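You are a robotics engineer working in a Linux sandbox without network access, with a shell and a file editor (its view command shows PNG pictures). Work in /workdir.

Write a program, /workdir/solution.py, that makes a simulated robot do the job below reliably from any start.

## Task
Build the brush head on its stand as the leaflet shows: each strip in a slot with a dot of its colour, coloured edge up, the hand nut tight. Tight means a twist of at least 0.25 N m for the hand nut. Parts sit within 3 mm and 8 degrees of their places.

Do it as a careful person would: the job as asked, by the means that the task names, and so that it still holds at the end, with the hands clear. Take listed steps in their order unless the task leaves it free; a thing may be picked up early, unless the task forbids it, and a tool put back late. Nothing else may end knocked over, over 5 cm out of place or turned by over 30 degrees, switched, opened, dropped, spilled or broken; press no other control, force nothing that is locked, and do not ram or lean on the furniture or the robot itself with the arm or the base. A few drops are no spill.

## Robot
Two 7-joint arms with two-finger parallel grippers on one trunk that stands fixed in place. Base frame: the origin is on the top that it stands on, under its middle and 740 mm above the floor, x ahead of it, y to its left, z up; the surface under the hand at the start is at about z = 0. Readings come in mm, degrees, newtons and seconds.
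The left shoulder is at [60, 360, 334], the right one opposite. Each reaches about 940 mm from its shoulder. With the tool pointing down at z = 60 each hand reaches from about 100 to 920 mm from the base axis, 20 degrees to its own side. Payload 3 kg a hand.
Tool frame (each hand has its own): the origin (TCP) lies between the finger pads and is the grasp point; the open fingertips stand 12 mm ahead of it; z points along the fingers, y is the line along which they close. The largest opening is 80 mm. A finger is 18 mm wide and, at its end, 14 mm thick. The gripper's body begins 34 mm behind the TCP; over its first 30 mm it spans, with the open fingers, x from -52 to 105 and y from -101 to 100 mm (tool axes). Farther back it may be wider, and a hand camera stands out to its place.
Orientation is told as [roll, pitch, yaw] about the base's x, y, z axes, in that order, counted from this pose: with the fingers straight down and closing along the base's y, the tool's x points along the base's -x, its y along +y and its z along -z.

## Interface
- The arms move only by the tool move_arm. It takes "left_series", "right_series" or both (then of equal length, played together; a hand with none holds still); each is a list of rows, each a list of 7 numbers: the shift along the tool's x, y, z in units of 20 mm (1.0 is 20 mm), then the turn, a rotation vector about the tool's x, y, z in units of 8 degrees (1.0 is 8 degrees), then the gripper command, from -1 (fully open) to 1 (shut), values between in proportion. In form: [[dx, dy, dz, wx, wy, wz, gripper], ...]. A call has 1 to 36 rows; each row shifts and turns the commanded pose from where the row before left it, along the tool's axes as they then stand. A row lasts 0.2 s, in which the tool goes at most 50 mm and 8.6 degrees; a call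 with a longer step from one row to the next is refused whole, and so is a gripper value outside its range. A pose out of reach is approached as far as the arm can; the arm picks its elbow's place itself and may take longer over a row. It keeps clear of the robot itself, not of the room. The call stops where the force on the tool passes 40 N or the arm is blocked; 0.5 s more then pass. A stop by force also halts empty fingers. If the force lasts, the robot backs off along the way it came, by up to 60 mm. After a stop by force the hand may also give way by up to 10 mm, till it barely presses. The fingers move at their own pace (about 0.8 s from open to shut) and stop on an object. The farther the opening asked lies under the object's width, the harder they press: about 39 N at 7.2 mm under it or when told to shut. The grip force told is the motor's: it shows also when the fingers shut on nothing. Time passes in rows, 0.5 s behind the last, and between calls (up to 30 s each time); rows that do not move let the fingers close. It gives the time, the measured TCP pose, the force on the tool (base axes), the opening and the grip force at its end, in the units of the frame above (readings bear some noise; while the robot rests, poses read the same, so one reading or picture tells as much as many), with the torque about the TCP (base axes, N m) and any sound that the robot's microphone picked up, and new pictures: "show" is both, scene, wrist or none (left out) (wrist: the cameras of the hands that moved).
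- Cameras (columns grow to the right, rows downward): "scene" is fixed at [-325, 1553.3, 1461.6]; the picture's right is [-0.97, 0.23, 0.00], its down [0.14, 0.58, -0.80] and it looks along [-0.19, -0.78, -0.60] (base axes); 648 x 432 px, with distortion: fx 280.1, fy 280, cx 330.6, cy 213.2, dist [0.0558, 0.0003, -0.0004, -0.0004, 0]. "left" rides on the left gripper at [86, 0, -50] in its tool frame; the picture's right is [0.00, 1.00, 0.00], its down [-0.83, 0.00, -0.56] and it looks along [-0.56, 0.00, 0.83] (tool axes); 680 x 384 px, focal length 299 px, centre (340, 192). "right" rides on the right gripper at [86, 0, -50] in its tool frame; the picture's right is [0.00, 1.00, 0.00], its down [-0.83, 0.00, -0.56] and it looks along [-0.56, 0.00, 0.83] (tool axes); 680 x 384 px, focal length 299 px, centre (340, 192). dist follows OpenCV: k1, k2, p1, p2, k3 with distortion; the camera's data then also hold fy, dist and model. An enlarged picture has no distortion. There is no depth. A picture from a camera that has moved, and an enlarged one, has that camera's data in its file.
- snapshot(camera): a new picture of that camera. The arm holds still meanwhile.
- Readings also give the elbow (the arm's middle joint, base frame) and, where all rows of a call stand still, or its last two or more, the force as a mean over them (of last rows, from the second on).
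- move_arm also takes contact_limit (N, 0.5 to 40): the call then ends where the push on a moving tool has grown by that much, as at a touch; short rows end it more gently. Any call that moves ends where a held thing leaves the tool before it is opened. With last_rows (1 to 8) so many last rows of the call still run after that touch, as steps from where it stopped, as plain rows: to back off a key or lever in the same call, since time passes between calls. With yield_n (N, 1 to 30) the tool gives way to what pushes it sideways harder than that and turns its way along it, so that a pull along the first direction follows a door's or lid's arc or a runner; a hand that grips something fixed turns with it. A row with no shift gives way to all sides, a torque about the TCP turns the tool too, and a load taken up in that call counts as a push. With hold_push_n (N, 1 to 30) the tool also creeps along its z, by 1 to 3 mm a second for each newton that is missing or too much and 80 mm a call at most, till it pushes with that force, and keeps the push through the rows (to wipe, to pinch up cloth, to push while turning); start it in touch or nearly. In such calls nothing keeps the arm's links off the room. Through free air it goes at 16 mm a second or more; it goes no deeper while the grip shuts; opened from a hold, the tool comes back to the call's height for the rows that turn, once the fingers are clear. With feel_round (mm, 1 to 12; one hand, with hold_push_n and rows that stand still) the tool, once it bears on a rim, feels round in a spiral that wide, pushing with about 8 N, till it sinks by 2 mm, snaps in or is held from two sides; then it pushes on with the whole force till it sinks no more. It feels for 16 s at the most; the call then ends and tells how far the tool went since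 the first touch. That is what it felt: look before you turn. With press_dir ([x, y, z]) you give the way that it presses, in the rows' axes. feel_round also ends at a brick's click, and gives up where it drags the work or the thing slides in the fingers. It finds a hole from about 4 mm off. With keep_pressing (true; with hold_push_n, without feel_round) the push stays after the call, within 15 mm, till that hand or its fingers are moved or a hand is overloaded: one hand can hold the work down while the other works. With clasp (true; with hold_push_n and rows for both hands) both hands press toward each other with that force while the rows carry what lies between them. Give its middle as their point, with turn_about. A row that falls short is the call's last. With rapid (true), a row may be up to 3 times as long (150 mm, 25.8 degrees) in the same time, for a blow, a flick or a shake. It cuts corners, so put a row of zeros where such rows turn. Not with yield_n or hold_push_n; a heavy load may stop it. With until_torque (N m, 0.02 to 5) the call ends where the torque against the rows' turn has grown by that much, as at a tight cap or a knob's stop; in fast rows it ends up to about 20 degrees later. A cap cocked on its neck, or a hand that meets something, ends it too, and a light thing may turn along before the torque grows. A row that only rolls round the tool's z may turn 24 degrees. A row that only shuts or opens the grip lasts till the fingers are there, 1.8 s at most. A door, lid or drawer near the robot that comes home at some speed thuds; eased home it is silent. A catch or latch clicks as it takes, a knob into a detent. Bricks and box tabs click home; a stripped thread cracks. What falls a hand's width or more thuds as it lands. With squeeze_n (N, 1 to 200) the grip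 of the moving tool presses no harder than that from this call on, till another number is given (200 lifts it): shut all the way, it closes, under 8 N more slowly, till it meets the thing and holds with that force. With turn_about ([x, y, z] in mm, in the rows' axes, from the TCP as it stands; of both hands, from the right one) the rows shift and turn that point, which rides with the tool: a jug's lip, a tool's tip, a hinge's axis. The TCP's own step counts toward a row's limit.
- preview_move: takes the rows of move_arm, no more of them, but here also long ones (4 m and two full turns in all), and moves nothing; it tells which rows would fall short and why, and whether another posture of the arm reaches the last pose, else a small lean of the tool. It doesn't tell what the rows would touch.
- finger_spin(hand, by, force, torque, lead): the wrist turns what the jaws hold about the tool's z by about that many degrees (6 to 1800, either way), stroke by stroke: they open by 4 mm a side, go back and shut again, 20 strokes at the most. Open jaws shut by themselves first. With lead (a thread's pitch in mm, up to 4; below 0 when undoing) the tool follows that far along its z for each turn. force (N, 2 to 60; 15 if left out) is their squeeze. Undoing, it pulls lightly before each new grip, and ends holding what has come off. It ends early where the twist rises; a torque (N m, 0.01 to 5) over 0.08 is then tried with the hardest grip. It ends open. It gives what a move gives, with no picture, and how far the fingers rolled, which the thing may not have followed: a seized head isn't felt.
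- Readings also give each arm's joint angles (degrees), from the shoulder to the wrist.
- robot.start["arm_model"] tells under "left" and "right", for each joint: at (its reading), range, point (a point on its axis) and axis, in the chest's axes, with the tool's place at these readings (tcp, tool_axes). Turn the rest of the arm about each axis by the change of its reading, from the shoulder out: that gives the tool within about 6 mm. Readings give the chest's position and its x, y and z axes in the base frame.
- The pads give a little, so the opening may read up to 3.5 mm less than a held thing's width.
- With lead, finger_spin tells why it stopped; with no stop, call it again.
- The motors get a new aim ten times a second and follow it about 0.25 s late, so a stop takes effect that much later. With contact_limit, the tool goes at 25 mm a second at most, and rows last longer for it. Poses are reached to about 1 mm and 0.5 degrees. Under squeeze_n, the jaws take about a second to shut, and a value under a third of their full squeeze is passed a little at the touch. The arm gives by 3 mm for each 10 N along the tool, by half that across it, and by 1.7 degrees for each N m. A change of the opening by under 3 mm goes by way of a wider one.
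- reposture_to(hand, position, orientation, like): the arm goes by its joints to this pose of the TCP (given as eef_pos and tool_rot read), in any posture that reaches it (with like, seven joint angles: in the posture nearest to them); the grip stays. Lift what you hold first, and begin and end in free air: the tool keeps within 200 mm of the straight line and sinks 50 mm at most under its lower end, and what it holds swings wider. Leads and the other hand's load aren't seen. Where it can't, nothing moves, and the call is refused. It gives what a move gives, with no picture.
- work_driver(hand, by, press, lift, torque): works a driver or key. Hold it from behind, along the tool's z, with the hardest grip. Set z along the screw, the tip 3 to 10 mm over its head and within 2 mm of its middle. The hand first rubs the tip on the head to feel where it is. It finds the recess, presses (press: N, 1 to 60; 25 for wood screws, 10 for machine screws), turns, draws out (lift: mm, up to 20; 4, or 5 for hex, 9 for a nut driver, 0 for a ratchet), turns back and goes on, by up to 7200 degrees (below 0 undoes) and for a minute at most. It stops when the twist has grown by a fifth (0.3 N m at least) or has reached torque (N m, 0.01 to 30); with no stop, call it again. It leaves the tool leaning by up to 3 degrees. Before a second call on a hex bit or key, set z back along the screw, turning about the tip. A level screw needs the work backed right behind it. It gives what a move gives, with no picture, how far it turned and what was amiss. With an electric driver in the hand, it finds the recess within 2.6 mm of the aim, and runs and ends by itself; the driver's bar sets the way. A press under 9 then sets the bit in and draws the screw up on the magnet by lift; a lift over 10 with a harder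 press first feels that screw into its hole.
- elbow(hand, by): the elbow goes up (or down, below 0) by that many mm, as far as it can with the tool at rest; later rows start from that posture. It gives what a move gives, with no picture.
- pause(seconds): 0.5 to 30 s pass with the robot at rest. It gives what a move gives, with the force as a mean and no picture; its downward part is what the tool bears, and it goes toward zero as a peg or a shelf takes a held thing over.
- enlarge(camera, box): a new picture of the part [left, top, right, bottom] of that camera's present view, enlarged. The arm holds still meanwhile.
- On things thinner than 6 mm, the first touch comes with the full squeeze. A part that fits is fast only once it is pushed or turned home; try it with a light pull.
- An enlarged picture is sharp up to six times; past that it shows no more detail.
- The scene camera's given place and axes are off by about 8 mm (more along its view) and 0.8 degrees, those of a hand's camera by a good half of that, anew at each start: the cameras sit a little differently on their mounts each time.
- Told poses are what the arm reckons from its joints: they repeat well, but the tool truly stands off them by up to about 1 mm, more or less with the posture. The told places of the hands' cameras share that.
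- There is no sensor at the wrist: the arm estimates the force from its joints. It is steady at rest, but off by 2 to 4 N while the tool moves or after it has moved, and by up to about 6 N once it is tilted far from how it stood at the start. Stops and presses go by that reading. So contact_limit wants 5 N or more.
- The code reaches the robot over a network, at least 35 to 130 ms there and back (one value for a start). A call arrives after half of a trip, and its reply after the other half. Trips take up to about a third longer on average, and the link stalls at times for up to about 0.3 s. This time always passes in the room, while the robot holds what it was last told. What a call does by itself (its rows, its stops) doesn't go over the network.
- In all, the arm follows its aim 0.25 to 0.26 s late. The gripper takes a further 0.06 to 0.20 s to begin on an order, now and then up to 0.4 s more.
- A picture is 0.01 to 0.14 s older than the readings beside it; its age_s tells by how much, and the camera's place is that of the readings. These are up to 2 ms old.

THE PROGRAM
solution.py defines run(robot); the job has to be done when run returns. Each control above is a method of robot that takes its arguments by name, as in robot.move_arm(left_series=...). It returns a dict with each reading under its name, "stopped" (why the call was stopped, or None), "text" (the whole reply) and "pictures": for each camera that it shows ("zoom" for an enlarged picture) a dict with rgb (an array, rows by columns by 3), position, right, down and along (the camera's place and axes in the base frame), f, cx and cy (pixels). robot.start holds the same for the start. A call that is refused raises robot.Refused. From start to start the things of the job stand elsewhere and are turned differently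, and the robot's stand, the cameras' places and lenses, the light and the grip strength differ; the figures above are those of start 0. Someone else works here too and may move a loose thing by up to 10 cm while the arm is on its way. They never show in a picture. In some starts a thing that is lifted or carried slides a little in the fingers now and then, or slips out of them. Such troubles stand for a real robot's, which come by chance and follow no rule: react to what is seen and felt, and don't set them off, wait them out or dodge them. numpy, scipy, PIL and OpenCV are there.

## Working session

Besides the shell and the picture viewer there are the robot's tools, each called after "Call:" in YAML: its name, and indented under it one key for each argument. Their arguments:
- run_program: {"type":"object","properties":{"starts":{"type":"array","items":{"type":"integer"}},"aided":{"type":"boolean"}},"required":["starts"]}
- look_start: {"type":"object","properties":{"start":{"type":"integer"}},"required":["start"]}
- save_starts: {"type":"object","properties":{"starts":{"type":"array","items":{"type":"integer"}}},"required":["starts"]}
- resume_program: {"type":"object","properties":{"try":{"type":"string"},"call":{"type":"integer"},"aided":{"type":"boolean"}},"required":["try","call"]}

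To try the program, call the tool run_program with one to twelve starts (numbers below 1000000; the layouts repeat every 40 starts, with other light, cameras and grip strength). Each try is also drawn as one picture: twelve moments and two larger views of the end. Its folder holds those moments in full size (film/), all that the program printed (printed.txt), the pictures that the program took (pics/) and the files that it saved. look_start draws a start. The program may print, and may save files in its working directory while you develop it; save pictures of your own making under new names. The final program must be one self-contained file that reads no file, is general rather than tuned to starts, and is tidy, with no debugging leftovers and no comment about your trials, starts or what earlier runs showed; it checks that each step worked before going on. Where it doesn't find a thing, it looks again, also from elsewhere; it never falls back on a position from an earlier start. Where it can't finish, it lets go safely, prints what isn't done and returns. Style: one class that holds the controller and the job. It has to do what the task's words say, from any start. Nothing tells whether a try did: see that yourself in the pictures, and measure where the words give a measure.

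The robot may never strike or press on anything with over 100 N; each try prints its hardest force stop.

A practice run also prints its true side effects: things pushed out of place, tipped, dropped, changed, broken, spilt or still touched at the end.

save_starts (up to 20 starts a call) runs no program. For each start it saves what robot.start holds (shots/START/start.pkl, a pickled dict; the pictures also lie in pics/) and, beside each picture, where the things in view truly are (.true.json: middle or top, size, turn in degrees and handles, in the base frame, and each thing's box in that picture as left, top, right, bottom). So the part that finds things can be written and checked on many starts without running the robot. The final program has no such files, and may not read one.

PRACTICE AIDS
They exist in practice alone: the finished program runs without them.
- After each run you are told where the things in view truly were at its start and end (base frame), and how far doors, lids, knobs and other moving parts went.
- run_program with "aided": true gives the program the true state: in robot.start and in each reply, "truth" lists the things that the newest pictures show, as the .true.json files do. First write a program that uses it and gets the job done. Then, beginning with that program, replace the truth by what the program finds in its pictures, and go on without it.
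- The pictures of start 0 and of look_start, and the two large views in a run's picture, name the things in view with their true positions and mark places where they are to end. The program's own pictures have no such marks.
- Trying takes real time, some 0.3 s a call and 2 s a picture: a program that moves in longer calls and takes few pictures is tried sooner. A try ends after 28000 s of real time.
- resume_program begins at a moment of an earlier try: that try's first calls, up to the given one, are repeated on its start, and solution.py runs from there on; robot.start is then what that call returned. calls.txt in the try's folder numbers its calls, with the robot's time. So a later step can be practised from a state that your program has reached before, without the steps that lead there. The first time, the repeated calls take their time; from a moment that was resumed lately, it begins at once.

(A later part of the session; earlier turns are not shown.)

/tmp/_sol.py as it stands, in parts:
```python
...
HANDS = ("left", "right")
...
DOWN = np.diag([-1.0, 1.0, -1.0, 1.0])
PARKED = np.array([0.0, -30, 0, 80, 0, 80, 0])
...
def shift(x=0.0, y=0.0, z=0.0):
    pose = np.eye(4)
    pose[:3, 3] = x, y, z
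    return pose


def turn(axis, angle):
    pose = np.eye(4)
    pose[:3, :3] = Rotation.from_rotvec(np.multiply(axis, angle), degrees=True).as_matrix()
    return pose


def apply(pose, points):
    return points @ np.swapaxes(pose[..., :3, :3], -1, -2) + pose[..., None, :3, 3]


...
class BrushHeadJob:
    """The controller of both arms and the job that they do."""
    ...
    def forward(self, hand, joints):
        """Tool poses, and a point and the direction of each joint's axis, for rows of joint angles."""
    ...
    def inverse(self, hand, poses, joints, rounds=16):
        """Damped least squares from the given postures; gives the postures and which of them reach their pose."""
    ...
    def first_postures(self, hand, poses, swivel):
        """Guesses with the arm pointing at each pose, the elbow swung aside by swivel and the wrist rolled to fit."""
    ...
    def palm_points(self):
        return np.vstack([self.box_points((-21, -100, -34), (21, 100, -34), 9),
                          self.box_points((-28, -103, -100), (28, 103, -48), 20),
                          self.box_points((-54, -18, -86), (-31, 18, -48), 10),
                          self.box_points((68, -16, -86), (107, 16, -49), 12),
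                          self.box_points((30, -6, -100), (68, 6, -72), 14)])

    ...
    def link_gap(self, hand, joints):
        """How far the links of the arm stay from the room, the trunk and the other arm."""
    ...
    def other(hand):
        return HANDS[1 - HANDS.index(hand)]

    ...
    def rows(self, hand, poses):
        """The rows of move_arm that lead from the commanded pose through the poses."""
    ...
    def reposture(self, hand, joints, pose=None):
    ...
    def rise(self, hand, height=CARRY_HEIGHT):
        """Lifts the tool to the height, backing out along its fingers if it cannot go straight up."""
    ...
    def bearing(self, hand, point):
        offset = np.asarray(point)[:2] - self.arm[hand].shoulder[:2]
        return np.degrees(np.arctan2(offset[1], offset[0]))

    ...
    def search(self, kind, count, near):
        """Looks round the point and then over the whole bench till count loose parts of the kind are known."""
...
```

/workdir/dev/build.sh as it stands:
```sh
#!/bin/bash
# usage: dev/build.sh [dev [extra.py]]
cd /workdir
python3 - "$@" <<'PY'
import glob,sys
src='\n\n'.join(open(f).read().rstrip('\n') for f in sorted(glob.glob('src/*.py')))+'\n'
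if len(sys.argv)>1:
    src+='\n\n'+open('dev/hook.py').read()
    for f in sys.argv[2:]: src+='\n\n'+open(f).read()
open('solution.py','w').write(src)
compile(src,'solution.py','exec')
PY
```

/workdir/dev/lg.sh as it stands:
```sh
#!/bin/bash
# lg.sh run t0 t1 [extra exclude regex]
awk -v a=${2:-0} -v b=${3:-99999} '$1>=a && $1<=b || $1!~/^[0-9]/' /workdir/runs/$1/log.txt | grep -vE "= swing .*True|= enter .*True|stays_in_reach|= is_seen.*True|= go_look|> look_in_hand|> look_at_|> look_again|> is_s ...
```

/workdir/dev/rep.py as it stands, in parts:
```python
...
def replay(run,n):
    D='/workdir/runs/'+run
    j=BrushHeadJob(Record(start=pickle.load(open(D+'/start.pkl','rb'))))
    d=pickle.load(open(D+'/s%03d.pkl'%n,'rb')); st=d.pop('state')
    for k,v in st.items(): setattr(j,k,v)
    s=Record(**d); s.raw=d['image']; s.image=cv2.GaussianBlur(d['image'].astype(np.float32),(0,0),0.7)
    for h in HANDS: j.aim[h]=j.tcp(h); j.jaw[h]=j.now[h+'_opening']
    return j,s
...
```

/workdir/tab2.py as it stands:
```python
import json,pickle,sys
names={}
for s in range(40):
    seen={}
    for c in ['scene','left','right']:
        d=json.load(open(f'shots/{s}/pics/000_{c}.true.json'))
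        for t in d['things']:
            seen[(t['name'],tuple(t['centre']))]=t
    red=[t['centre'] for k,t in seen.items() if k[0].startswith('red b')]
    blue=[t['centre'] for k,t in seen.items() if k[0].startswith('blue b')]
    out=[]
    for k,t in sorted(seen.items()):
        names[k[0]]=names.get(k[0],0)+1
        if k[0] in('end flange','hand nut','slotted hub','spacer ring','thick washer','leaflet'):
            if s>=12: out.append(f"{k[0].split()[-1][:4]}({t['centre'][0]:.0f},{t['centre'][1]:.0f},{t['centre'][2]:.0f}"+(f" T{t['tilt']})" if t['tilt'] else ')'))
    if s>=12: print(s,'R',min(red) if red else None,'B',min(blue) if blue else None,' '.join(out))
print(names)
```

```bash
cd /workdir; cat > dev/ins.py <<'EOF'
import re,sys,glob
for f in sorted(sum([glob.glob('/workdir/runs/%s*/log.txt'%a) for a in sys.argv[1:]],[])):
    out=[];kind=None;cur=None;hand='?'
    for l in open(f):
        m=re.search(r'> do_step (\w+)',l)
        if m: kind=m.group(1); out.append('|'+kind[:2])
        m=re.search(r'= move (\w)',l)
        if m: hand=m.group(1)
        m=re.search(r'> lower_onto \[.*?\] \[(.*?)\]',l)
        if m: cur=','.join('%g'%float(x) for x in m.group(1).split())
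        m=re.search(r'< lower_onto -> (\w)',l)
        if m: out.append(hand+('+' if m.group(1)=='T' else '-')+('' if cur=='0,0' else '('+cur+')'))
        if 'left the tool' in l: out.append('DROP')
        if '> shift_part' in l: out.append('sh')
        if '> search' in l: out.append('srch')
        if '< pick -> False' in l: out.append('p!')
        if '< is_seated -> False' in l: out.append('seat!')
    print(f.split('/')[-2][4:],' '.join(out))
EOF
python3 dev/ins.py 016; grep -h "fit .*<hub" runs/016_start5/log.txt | cut -c14-150 | tail -16
```

```text
start0 |ri sh r+ |fl sh p! l+ |hu l+ |re r+ |re DROP p! l+ |re srch sh p! sh p! sh p! sh p! sh p! sh p! sh p! sh p! sh p! sh p! sh p! sh p!
start14 |ri l+ |fl l+ |hu l+ |re r- r+ |re r- r- r-(0.9,0) r+(-0.9,0) seat!
start16 sh sh sh |ri sh p! sh p! sh r+ |fl
start5 |ri l+ |fl l+ |hu sh r+ |re r+ |re l+ |re l+ |re l- l- l-(0.9,0) l+(-0.9,0) |bl l+ |bl r+ |bl l- l- l-(0.9,0) l+(-0.9,0) seat!
   fit [42] <hub [259.2 284.8 197.4] t0 y0 s0.95/194> d [-0.  -0.3 -0.3  0.1 -0.  -0. ] err [-0.8 -0.2  0.4] t0
   fit [45] <hub [335.8  36.5 227.8] t0 y-180 s0.99/194> d [-0.2  0.1  0.1  0.2  0.   0.2] err [-0.2  1.5  0.8] t0
    fit [46] <hub [365.3  46.2  91.6] t0 y-180 s0.99/195> d [-0.3 -0.7  1.1  0.3 -0.   0.2] err [0.3 1.2 0.6] t0
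   fit [52] <hub [365.3  45.8  91. ] t0 y-180 s0.96/213> d [ 0.   0.4 -0.5 -0.1 -0.  -0. ] err [0.3 0.8 0. ] t0
   fit [60] <hub [365.8  44.5  91.2] t0 y180 s0.98/212> d [-0.6  1.3  0.2 -0.  -0.  -0.1] err [ 0.8 -0.5  0.2] t0
   fit [68] <hub [365.9  43.9  91.3] t0 y180 s0.94/214> d [-0.1  0.5  0.2  0.  -0.1  0. ] err [ 0.9 -1.1  0.3] t0
   fit [73] <hub [365.6  44.8  91.1] t0 y-180 s0.95/207> d [ 0.3 -0.9 -0.2  0.  -0.1  0. ] err [ 0.6 -0.2  0.1] t0
   fit [75] <hub [365.8  44.8  91.2] t0 y-180 s0.95/203> d [-0.1  0.1  0.1 -0.  -0.   0. ] err [ 0.8 -0.2  0.2] t0
   fit [77] <hub [365.8  44.7  91.2] t0 y-180 s0.96/204> d [-0.   0.1 -0.   0.  -0.   0. ] err [ 0.8 -0.3  0.2] t0
   fit [79] <hub [365.9  44.8  91.2] t0 y-180 s0.95/205> d [-0.1 -0.1 -0.  -0.  -0.  -0. ] err [ 0.9 -0.2  0.2] t0
   fit [84] <hub [366.   45.1  91.5] t0 y-180 s0.96/196> d [-0.1 -0.3  0.3  0.   0.1 -0. ] err [1.  0.1 0.5] t0
   fit [92] <hub [364.6  45.7  91.2] t0 y-180 s0.98/195> d [ 1.4 -0.6 -0.3  0.   0.   0.1] err [-0.4  0.7  0.2] t0
   fit [97] <hub [365.   44.8  91. ] t0 y180 s0.98/192> d [-0.4  0.9 -0.1 -0.  -0.  -0.5] err [ 0.  -0.2  0. ] t0
   fit [99] <hub [365.3  44.6  91. ] t0 y180 s0.98/193> d [-0.3  0.2 -0.  -0.  -0.  -0. ] err [ 0.3 -0.4  0. ] t0
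   fit [101] <hub [365.4  44.4  91. ] t0 y180 s0.97/193> d [-0.1  0.2 -0.   0.  -0.   0.1] err [ 0.4 -0.6  0. ] t0
   fit [103] <hub [365.3  44.4  91.1] t0 y180 s0.96/194> d [ 0.1 -0.   0.1  0.   0.   0. ] err [ 0.3 -0.6  0.1] t0
```

```bash
cd /workdir; dev/lg.sh 016_start0 170 200 "plan_mount|fit " | grep -A16 "do_step flange" | cut -c1-230; echo; dev/lg.sh 016_start16 60 170 "plan_mount|fit |examine|plan_fetch" | sed -n 4,48p | cut -c1-200
```

```text
 171.2 135 > do_step flange
 171.2 135 = plan_fetch <flange [143.7 -107 4 ] t0 y1 s1.00/64> -> [6: <way left c0 [143.7 -107 13.6] lean0 yaw-149>]
 171.2 135 = plan_fetch <flange [203.3 378.8 14.9] t20 y129 s1.00/83> -> ()
 171.2 135 = plan_fetch <flange [203.3 378.8 14.9] t20 y129 s1.00/83> -> ()
 171.2 135 > shift_part <flange [203.3 378.8 14.9] t20 y129 s1.00/83>
 171.2 135 = plan_shift <flange [203.3 378.8 14.9] t20 y129 s1.00/83> -> [6: <way right c13 [201.1 379.1 27.3] lean25 yaw172>]
 176.9 137 > pick <flange [203.3 378.8 14.9] t20 y129 s1.00/83> <way right c13 [201.1 379.1 27.3] lean25 yaw172>
 180.2 141 = is_seen <shot 31> <flange [203.8 380.2 15.3] t16 y130 s0.07/84> -> False
 180.2 141 = is_seen <shot 31> <flange [194.5 373.8 33.1] t28 y-150 s0.15/34> -> False
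 180.2 141 < look_again -> False
 180.2 141 < pick -> False
 180.2 141 < shift_part -> None
 180.2 141 = plan_fetch <flange [143.7 -107 4 ] t0 y1 s1.00/64> -> [6: <way left c0 [143.7 -107 13.6] lean0 yaw-149>]
 188.8 146 > pick <flange [143.7 -107 4 ] t0 y1 s1.00/64> <way left c0 [143.7 -107 13.6] lean0 yaw-149>
 191.9 150 < look_again -> True
 195.1 152 = move left [145 -106.7 13.6] 4 -> True ([144.8, -106.7, 13.9], [0.2, 1.2, -0.9])

 95.1 65 > clear_the_way
 95.1 65 > shift_part <washer [249.8 139.9 15.5] t17 y-57 s0.97/70>
 95.1 65 = plan_shift <washer [249.8 139.9 15.5] t17 y-57 s0.97/70> -> ()
 95.1 65 < shift_part -> None
 95.1 65 > shift_part <washer [249.8 139.9 15.5] t17 y-57 s0.97/70>
 95.1 65 = plan_shift <washer [249.8 139.9 15.5] t17 y-57 s0.97/70> -> ()
 95.1 65 < shift_part -> None
 95.1 65 > shift_part <washer [249.8 139.9 15.5] t17 y-57 s0.97/70>
 95.1 65 = plan_shift <washer [249.8 139.9 15.5] t17 y-57 s0.97/70> -> ()
 95.1 65 < shift_part -> None
 95.1 65 < clear_the_way -> None
 95.1 65 > do_step ring
 95.1 65 > shift_part <ring [240.4 -204.3 15.4] t35 y-113 s0.96/90>
 95.1 65 = plan_shift <ring [240.4 -204.3 15.4] t35 y-113 s0.96/90> -> [6: <way left c6 [240.3 -207.8 21.8] lean20 yaw-92>]
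 95.1 66 REFUSED reposture_to it found no way there; nothing moved
 103.5 68 REFUSED reposture_to it found no way there; nothing moved
 105.5 70 REFUSED reposture_to it found no way there; nothing moved
 106.8 72 REFUSED reposture_to it found no way there; nothing moved
 106.8 72 = swing left [76.9 30.4 -2.5 90.5 -4.6 78 -15.6] [239.5 -233.1 215 ] -> False
 106.8 72 = enter <way left c6 [240.3 -207.8 21.8] lean20 yaw-92> -> False
 106.8 73 REFUSED reposture_to it found no way there; nothing moved
 109.0 75 REFUSED reposture_to it found no way there; nothing moved
 110.7 77 REFUSED reposture_to it found no way there; nothing moved
 112.0 79 REFUSED reposture_to it found no way there; nothing moved
 112.0 79 = swing left [77.5 38.9 -2.1 76.4 -4.1 83.6 -15.1] [238.1 -276.9 215 ] -> False
 112.0 79 = enter <way left c6 [240.3 -207.8 21.8] lean20 yaw-92> -> False
 112.0 80 REFUSED reposture_to it found no way there; nothing moved
 115.0 82 REFUSED reposture_to it found no way there; nothing moved
 117.6 84 REFUSED reposture_to it found no way there; nothing moved
 119.0 86 REFUSED reposture_to it found no way there; nothing moved
 119.0 86 = swing left [77.5 38.9 -2.1 76.4 -4.1 83.6 -195.1] [238.1 -276.9 215 ] -> False
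 119.0 86 = enter <way left c6 [240.3 -207.8 21.8] lean20 yaw88> -> False
 119.0 87 REFUSED reposture_to it found no way there; nothing moved
 120.5 89 REFUSED reposture_to it found no way there; nothing moved
 121.5 91 REFUSED reposture_to it found no way there; nothing moved
 122.7 93 REFUSED reposture_to it found no way there; nothing moved
 122.7 93 = swing left [76.9 30.4 -2.5 90.5 -4.6 78 -195.6] [239.5 -233.1 215 ] -> False
 122.7 93 = enter <way left c6 [240.3 -207.8 21.8] lean20 yaw88> -> False
 124.6 95 > pick <ring [240.4 -204.3 15.4] t35 y-113 s0.96/90> <way left c8 [239.9 -207.7 22.8] lean9 yaw101>
 127.9 99 < look_again -> True
 127.9 99 < pick -> False
 127.9 99 < shift_part -> None
 127.9 99 > shift_part <ring [240.9 -204.7 15.3] t31 y-112 s0.96/90>
 127.9 99 = plan_shift <ring [240.9 -204.7 15.3] t31 y-112 s0.96/90> -> [6: <way left c7 [239.9 -207.4 22.9] lean8 yaw-90>]
 137.5 103 > pick <ring [240.9 -204.7 15.3] t31 y-112 s0.96/90> <way left c7 [239.9 -207.4 22.9] lean8 yaw-90>
```

```bash
cd /workdir; cat > dev/x_probe.py <<'EOF'
def run(robot):
    j=BrushHeadJob(robot)
    for h in HANDS: j.rise(h,350)
    def pose_q(x,y,z,sw=0,lean=0):
        b=j.bearing('right',(x,y)); p=shift(x,y,z)@turn(Z,b)@turn(Y,-lean)@DOWN
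        q,ok=j.inverse('right',p[None],j.first_postures('right',p[None],sw),30); return p,q[0],ok[0]
    for name,park in (('std',PARKED),('out',np.array([-80.,-10,0,80,0,80,0]))):
        print(name,j.reposture('left',park))
        for x in (280,240,200,160,120):
            row=''
            for y in range(0,501,50):
                p,q,ok=pose_q(x,y,215)
                row+=('o' if j.reposture('right',q,p) else 'X') if ok else '.'
            print(x,row)
            p,q,ok=pose_q(300,100,215); j.reposture('right',q,p)
        for y in (100,200,300,400):
            p,q,ok=pose_q(320,y,215); j.reposture('right',q,p)
            t=robot.preview_move(right_series=j.rows('right',[shift(-20*k)@p for k in range(1,14)]))['text']
            print(y,t[:330])
EOF
dev/build.sh dev dev/x_probe.py
```

```text
(no output)
```

Call:
run_program:
  starts: [0]
  aided: true

```text
start 0: the program ran to its end; ended at 109 s after 122 calls; force stops 0; side effects: none; picture: runs/017_start0/film.png
truly, at the start (base frame, mm): slotted hub middle [428.0, 354.0, 37.0], turned 92.0 degrees; end flange middle [203.0, 379.0, 13.0], turned 176.0 degrees; spacer ring middle [438.0, -2.0, 20.0], turned -108.0 degrees; red brush strip middle [318.0, 255.0, 37.0], turned -90.0 degrees; blue brush strip middle [318.0, -65.0, 37.0], turned -90.0 degrees; red brush strip middle [362.0, 255.0, 37.0], turned -90.0 degrees; blue brush strip middle [362.0, -65.0, 37.0], turned -90.0 degrees; red brush strip middle [406.0, 255.0, 37.0], turned -90.0 degrees; blue brush strip middle [406.0, -65.0, 37.0], turned -90.0 degrees; red brush strip middle [450.0, 255.0, 37.0], turned -90.0 degrees; blue brush strip middle [450.0, -65.0, 37.0], turned -90.0 degrees; hand nut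 middle [342.0, -186.0, 20.0], turned 133.0 degrees; leaflet middle [596.0, 138.0, 133.0], turned -92.0 degrees; cup hinge middle [470.0, -245.0, 31.0], turned -90.0 degrees; dressing stand middle [365.0, 95.0, 85.0], turned -90.0 degrees; cup hinge middle [470.0, -325.0, 31.0], turned -90.0 degrees
truly, at the end (base frame, mm): slotted hub middle [428.0, 354.0, 37.0], turned 92.0 degrees; end flange middle [203.0, 379.0, 13.0], turned 176.0 degrees; red brush strip middle [318.0, 255.0, 37.0], turned -90.0 degrees; blue brush strip middle [318.0, -65.0, 37.0], turned -90.0 degrees; red brush strip middle [406.0, 255.0, 37.0], turned -90.0 degrees; red brush strip middle [450.0, 255.0, 37.0], turned -90.0 degrees; dressing stand middle [365.0, 95.0, 85.0], turned -90.0 degrees; brush head kit board middle [340.0, 95.0, 12.0], turned -90.0 degrees; leaflet middle [596.0, 138.0, 133.0], turned -92.0 degrees
std True
280 ooooooooo..
240 ooooooXXX..
200 oooooXXXX..
160 ooooXXXXX..
120 ooooXXXXX..
100 every row is in reach
200 right hand would fall short: row 6, 7, 8, 9, 10, 11, 12, 13 (row 6: the arm would meet the other arm; short by 5.0 mm and 0.0 degrees; no clear posture reaches the last pose from here; it does with the tool turned by [28.0, 10.0, 0.0] degrees about the base axes)
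300 right hand would fall short: row 5, 6, 7, 8, 9, 10, 11, 12, 13 (row 5: the arm would meet the other arm; short by 10.0 mm and 0.0 degrees; no clear posture reaches the last pose from here)
400 right hand would fall short: row 4, 6, 7, 8, 9, 10, 11, 12, 13 (row 4: the arm would meet the other arm; short by 15.0 mm and 0.0 degrees; no clear posture reaches the last pose from here)
out False
280 ooooooooo..
240 ooooooXXX..
200 oooooXXXX..
160 ooooXXXXX..
120 ooooXXXXX..
100 every row is in reach
200 right hand would fall short: row 6, 7, 8, 9, 10, 11, 12, 13 (row 6: the arm would meet the other arm; short by 4.0 mm and 0.0 degrees; no clear posture reaches the last pose from here; it does with the tool turned by [28.0, 10.0, 0.0] degrees about the base axes)
300 right hand would fall short: row 5, 6, 7, 8, 9, 10, 11, 12, 13 (row 5: the arm would meet the other arm; short by 10.0 mm and 0.0 degrees; no clear posture reaches the last pose from here)
400 right hand would fall short: row 5, 6, 7, 8, 9, 10, 11, 12, 13 (row 5: the arm would meet the other arm; short by 20.0 mm and 0.0 degrees; no clear posture reaches the last pose from here)
```

```bash
cd /workdir/dev; cat > t_self.py <<'EOF'
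from rep import *
import re
j,s=replay('016_start16',20); D=[]
G={280:'ooooooooo..',240:'ooooooXXX..',200:'oooooXXXX..',160:'ooooXXXXX..',120:'ooooXXXXX..'}
def pq(x,y):
    p=shift(x,y,215)@turn(Z,j.bearing('right',(x,y)))@DOWN
    return j.inverse('right',p[None],j.first_postures('right',p[None],0),30)[0][0]
for x,row in G.items():
    for k,c in enumerate(row):
        if c!='.': D.append(('right',pq(x,50*k),c=='o'))
for f in glob.glob('/workdir/runs/01[6-9]*/log.txt')+glob.glob('/workdir/runs/02*/log.txt'):
    L=open(f).read().split('\n')
    for i,l in enumerate(L):
        m=re.search(r'= swing (\w+) \[(.*?)\] \[.*\] -> (\w+)',l)
        if m and (m.group(3)=='True' or 'REFUSED' in L[i-1]): D.append((m.group(1),np.array(m.group(2).split(),float),m.group(3)=='True'))
def seg(P,c,h):
    d=P-c; d[:,1]=np.maximum(np.abs(d[:,1])-h,0); return np.linalg.norm(d,axis=1).min()
R=[]
for h,q,ok in D:
    t,p,a=j.forward(h,q[None]); c=j.arm[j.other(h)].shoulder
    palm=apply(t[0],j.palm_points()); bar=apply(t[0],np.array([[0,y,-70.] for y in np.linspace(-70,70,9)]))
    links=np.vstack([p[0,3]+(p[0,4]-p[0,3])*np.linspace(0,1,9)[:,None],p[0,6]])
    R.append([ok,seg(palm,c,62),seg(bar,c,62),seg(links,c,62),*t[0,:3,3]])
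R=np.array(R); R=R[np.argsort(R[:,1])]; print(R[(R[:,1]<135)&(R[:,1]>55)|((R[:,0]==0)&(R[:,1]>55))].round())
EOF
python3 t_self.py
```

```text
[[   0.   56.  104.  141.  160.  200.  215.]
 [   0.   66.  104.  117.  120.  200.  215.]
 [   1.   68.  119.  172.  200.  200.  215.]
 [   0.   76.  122.  181.  240.  350.  215.]
 [   0.   76.  123.  181.  240.  300.  215.]
 [   0.   76.  122.  178.  240.  400.  215.]
 [   0.   77.  119.  178.  238. -277.  216.]
 [   0.   77.  119.  178.  238. -277.  216.]
 [   1.   77.  128.  174.  230. -215.  215.]
 [   0.   78.  120.  180.  238. -277.  215.]
 [   0.   78.  121.  180.  238. -277.  215.]
 [   0.   83.  128.  183.  239. -234.  215.]
 [   0.   83.  129.  183.  240. -233.  215.]
 [   0.   83.  129.  183.  240. -233.  215.]
 [   0.   84.  129.  184.  240. -234.  215.]
 [   1.   86.  126.  187.  240.  250.  215.]
 [   1.   89.  141.  182.  229. -208.  215.]
 [   1.   93.  144.  196.  240. -215.  215.]
 [   1.  101.  145.  206.  240.  200.  215.]
 [   1.  102.  188.  202.  261.  284.  216.]
 [   1.  103.  147.  180.  160.  150.  215.]
 [   0.  104.  151.  178.  237.  371.  215.]
 [   0.  104.  151.  178.  237.  371.  215.]
 [   0.  104.  151.  178.  237.  371.  215.]
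 [   0.  104.  151.  178.  237.  371.  215.]
 [   0.  104.  151.  178.  237.  371.  215.]
 [   0.  104.  151.  178.  237.  371.  215.]
 [   0.  104.  151.  178.  237.  371.  215.]
 [   0.  104.  151.  178.  237.  371.  215.]
 [   0.  104.  151.  178.  237.  371.  215.]
 [   0.  104.  151.  178.  237.  371.  215.]
 [   0.  104.  151.  178.  237.  371.  215.]
 [   0.  104.  151.  178.  237.  371.  215.]
 [   1.  105.  148.  212.  257. -265.  221.]
 [   0.  105.  150.  178.  237.  371.  215.]
 [   0.  105.  150.  178.  237.  371.  215.]
 [   0.  105.  150.  178.  237.  371.  215.]
 [   0.  105.  150.  178.  237.  371.  215.]
 [   0.  105.  150.  178.  237.  371.  215.]
 [   0.  105.  150.  178.  237.  371.  215.]
 [   0.  105.  150.  178.  237.  371.  215.]
 [   0.  105.  150.  178.  237.  371.  215.]
 [   0.  105.  150.  178.  237.  371.  215.]
 [   0.  105.  150.  178.  237.  371.  215.]
 [   0.  105.  150.  178.  237.  371.  215.]
 [   0.  105.  150.  178.  237.  371.  215.]
 [   1.  105.  145.  157.  181.  201.  215.]
 [   1.  107.  156.  205.  200.  150.  215.]
 [   1.  110.  149.  161.  120.  150.  215.]
 [   1.  112.  152.  214.  258.  214.  215.]
 [   1.  115.  161.  205.  280.  400.  215.]
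 [   1.  115.  161.  215.  280.  350.  215.]
 [   1.  115.  161.  221.  280.  300.  215.]
 [   1.  117.  172.  201.  262.  287.  216.]
 [   1.  117.  172.  201.  260.  285.  215.]
 [   1.  118.  165.  193.  254.  285.  216.]
 [   1.  118.  176.  206.  260.  286.  215.]
 [   1.  121.  161.  224.  257. -194.  215.]
 [   1.  122.  161.  224.  257. -193.  215.]
 [   1.  122.  164.  226.  280.  250.  215.]
 [   1.  122.  162.  225.  258. -192.  216.]
 [   1.  122.  162.  225.  258. -193.  215.]
 [   1.  123.  167.  227.  259.  287.  215.]
 [   0.  124.  166.  178.  237.  372.  216.]
 [   0.  124.  166.  178.  237.  372.  216.]
 [   0.  124.  166.  178.  237.  372.  216.]
 [   0.  124.  166.  178.  237.  372.  216.]
 [   0.  124.  166.  178.  237.  372.  216.]
 [   0.  124.  166.  178.  237.  372.  216.]
 [   0.  124.  166.  178.  237.  372.  216.]
 [   0.  124.  166.  178.  237.  372.  216.]
 [   0.  124.  166.  178.  237.  372.  216.]
 [   0.  124.  166.  178.  237.  372.  216.]
 [   0.  124.  166.  178.  237.  372.  216.]
 [   0.  124.  166.  178.  237.  372.  216.]
 [   0.  125.  167.  178.  237.  371.  215.]
 [   0.  125.  167.  178.  237.  371.  215.]
 [   0.  125.  167.  178.  237.  371.  215.]
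 [   0.  125.  167.  178.  237.  371.  215.]
 [   0.  125.  167.  178.  237.  371.  215.]
 [   0.  125.  167.  178.  237.  371.  215.]
 [   0.  125.  167.  178.  237.  371.  215.]
 [   0.  125.  167.  178.  237.  371.  215.]
 [   0.  125.  167.  178.  237.  371.  215.]
 [   0.  125.  167.  178.  237.  371.  215.]
 [   0.  125.  167.  178.  237.  371.  215.]
 [   0.  125.  167.  178.  237.  371.  215.]
 [   0.  127.  183.  178.  237.  371.  215.]
 [   0.  127.  183.  178.  237.  371.  215.]
 [   0.  127.  183.  178.  237.  371.  215.]
 [   0.  127.  183.  178.  237.  371.  215.]
 [   0.  127.  183.  178.  237.  371.  215.]
 [   0.  127.  183.  178.  237.  371.  215.]
 [   0.  127.  183.  178.  237.  371.  215.]
 [   0.  127.  183.  178.  237.  371.  215.]
 [   0.  127.  183.  178.  237.  371.  215.]
 [   0.  127.  183.  178.  237.  371.  215.]
 [   0.  127.  183.  178.  237.  371.  215.]
 [   0.  127.  183.  178.  237.  371.  215.]
 [   1.  129.  176.  234.  240.  150.  215.]
 [   1.  131.  169.  235.  270.  193.  229.]
 [   0.  133.  187.  174.  258.  305.  215.]
 [   1.  134.  178.  237.  255. -151.  215.]]
```

```bash
cd /workdir/dev; cat > t_near.py <<'EOF'
from rep import *
j,s=replay('016_start16',20); j.loose=[]; j.board=j.board@shift(0,-900); j.stand=None; j.leaflet=None; j.parked={'right'}
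rng=np.random.default_rng(0); arm=j.arm['left']
for lean in (0,15,30,45):
  for z in (15,127,215):
    out=''
    for r in range(130,331,25):
        P=[];
        for yaw in range(0,360,30): P+=[shift(60+r,360,z)@turn(Y,lean)@turn(Z,yaw)@DOWN]*60
        P=np.array(P); q0=rng.uniform(arm.low+5,arm.high-5,(len(P),7)); q,ok=j.inverse('left',P,q0,60)
        ok&=j.link_gap('left',q)>0
        a=[]
        for sw in (0,30,60,85):
            qq,k=j.inverse('left',P[::60],j.first_postures('left',P[::60],sw),25); a.append((k&(j.link_gap('left',qq)>0)).sum())
        out+=' %d:%d/%s'%(r,ok.reshape(12,60).any(1).sum(),','.join(map(str,a)))
        if r==255 and lean==0 and z==15: Q=q[ok][:6]
    print(lean,z,out)
print(Q.round())
EOF
python3 t_near.py
```

```text
0 15  130:0/0,0,0,0 155:12/0,8,8,7 180:12/2,9,8,0 205:12/0,9,0,0 230:12/0,9,9,9 255:12/0,9,10,10 280:12/0,0,1,10 305:12/12,12,12,9 330:12/12,12,12,10
0 127  130:0/0,0,0,0 155:12/0,0,0,0 180:12/0,0,0,0 205:12/0,0,0,0 230:12/0,0,0,0 255:12/0,0,0,0 280:12/0,0,0,0 305:12/0,0,0,1 330:12/12,12,12,12
0 215  130:0/0,0,0,0 155:0/0,0,0,0 180:0/0,0,0,0 205:0/0,0,0,0 230:0/0,0,0,0 255:11/0,0,0,0 280:12/0,0,0,0 305:12/12,12,12,12 330:12/12,12,12,12
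15 15  130:12/0,0,0,0 155:12/0,0,0,0 180:12/0,0,0,0 205:12/0,0,0,9 230:12/0,10,11,11 255:12/12,12,12,11 280:12/12,12,12,11 305:12/12,12,12,11 330:12/12,12,12,11
15 127  130:0/0,0,0,0 155:0/0,0,0,0 180:0/0,0,0,0 205:0/0,0,0,0 230:12/0,0,0,0 255:12/0,0,11,11 280:12/12,12,12,12 305:12/12,12,12,12 330:12/12,12,12,12
15 215  130:0/0,0,0,0 155:0/0,0,0,0 180:0/0,0,0,0 205:11/0,0,0,0 230:12/0,0,11,11 255:12/12,12,12,12 280:12/12,12,12,12 305:12/12,12,12,12 330:12/12,12,12,12
30 15  130:12/0,0,0,0 155:12/0,0,0,0 180:12/12,12,12,11 205:12/12,12,12,12 230:12/12,12,12,11 255:12/12,12,12,11 280:12/12,12,12,11 305:12/12,12,12,11 330:12/12,12,12,12
30 127  130:0/0,0,0,0 155:11/0,0,0,0 180:12/0,0,0,0 205:12/12,12,12,12 230:12/12,12,12,12 255:12/12,12,12,12 280:12/10,11,11,11 305:12/10,10,11,11 330:12/10,10,11,12
30 215  130:0/0,0,0,0 155:12/0,0,0,0 180:12/12,12,12,12 205:12/12,12,12,12 230:12/12,12,12,12 255:12/12,12,12,12 280:12/12,12,12,12 305:12/12,12,12,12 330:12/12,12,12,12
45 15  130:12/12,12,12,12 155:12/12,12,12,12 180:12/12,12,12,11 205:12/12,12,12,11 230:12/12,12,12,11 255:12/12,12,12,11 280:12/12,12,12,12 305:12/12,12,12,12 330:12/12,12,12,12
45 127  130:12/0,0,0,0 155:12/12,12,12,12 180:12/12,12,12,12 205:12/10,11,11,11 230:12/10,10,11,11 255:12/10,10,11,11 280:12/12,11,11,12 305:12/12,12,12,12 330:12/12,12,12,10
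45 215  130:12/12,12,12,12 155:12/12,12,12,12 180:12/12,12,12,12 205:12/12,12,12,12 230:12/12,12,12,12 255:12/12,12,12,12 280:12/12,11,11,11 305:12/10,10,11,11 330:12/10,10,11,12
[[  -1.   24.    7.  148.  162.   -8. -157.]
 [  87.   36.  -57.  165.  102.   30.  -69.]
 [  -9.   20.   -9.  159. -111.   -3.   94.]
 [ 159.  -20. -146.  172.   52.  -14.  -41.]
 [  93.   43.  -60.  166.  104.   37.  -66.]
 [ -89.  -40.  121.  166.  103.   35.  -67.]]
```

```bash
cd /workdir/dev; cat > t_near2.py <<'EOF'
from rep import *
j,s=replay('016_start16',20); arm=j.arm['left']; arm.high[3]=185
for z in (113,127,160,230):
    out=''
    for sw in (0,30,60,85,110):
        P=np.array([shift(367,360,z)@DOWN]); q,k=j.inverse('left',P,j.first_postures('left',P,sw),40); out+=' %s%s'%(q[0,:6].round().astype(int).tolist(),'' if k[0] else 'X')
    print(z,out)
EOF
python3 t_near2.py; python3 ../tab2.py 2>/dev/null | head -5; grep -h "left \|enter" ../runs/015_start23/log.txt | head -5
```

```text
113  [0, -11, 0, 173, 0, 18] [20, -11, -24, 172, -15, 18] [34, -13, -43, 172, -27, 20] [38, -14, -47, 172, -30, 21] [44, -15, -55, 171, -36, 22]
127  [0, -14, 0, 173, 0, 22] [18, -15, -23, 173, -16, 22] [32, -17, -41, 172, -28, 24] [36, -18, -45, 171, -32, 25] [39, -19, -50, 171, -35, 26]
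160  [0, -23, 0, 172, 0, 30] [18, -24, -23, 172, -17, 31] [30, -27, -38, 171, -30, 34] [33, -27, -42, 171, -32, 35] [35, -28, -44, 171, -35, 35]
230  [0, -36, 0, 169, 0, 47] [18, -38, -22, 168, -17, 49] [29, -41, -34, 168, -28, 52] [31, -42, -36, 167, -29, 52] [32, -42, -37, 167, -31, 53]
left 0 left 17.0 [335.1, 623.8, 328.1] [0.1, 25.8, 43.9] [-43.0, -12.1, -0.8, 130.1, -0.2, 87.8, 0.3]
left 1 left 19.9 [362.6, 471.8, 225.1] [0.0, 15.6, 20.2] [-20.7, -21.4, 0.4, 155.9, 0.2, 61.1, -0.2]
left 2 left 22.6 [376.9, 419.9, 218.1] [-0.2, 25.6, -54.8] [-3.2, -20.7, 2.6, 157.8, -23.1, 60.3, -41.1]
left 3 left 26.3 [339.3, 519.9, 218.0] [-0.2, 25.6, 95.0] [-36.5, -21.0, -3.4, 158.0, 23.0, 59.9, 40.9]
left 4 left 33.0 [392.3, 492.2, 218.2] [-0.2, -4.3, -149.6] [-21.4, -20.7, -0.5, 158.3, 0.4, 46.8, -171.8]
```

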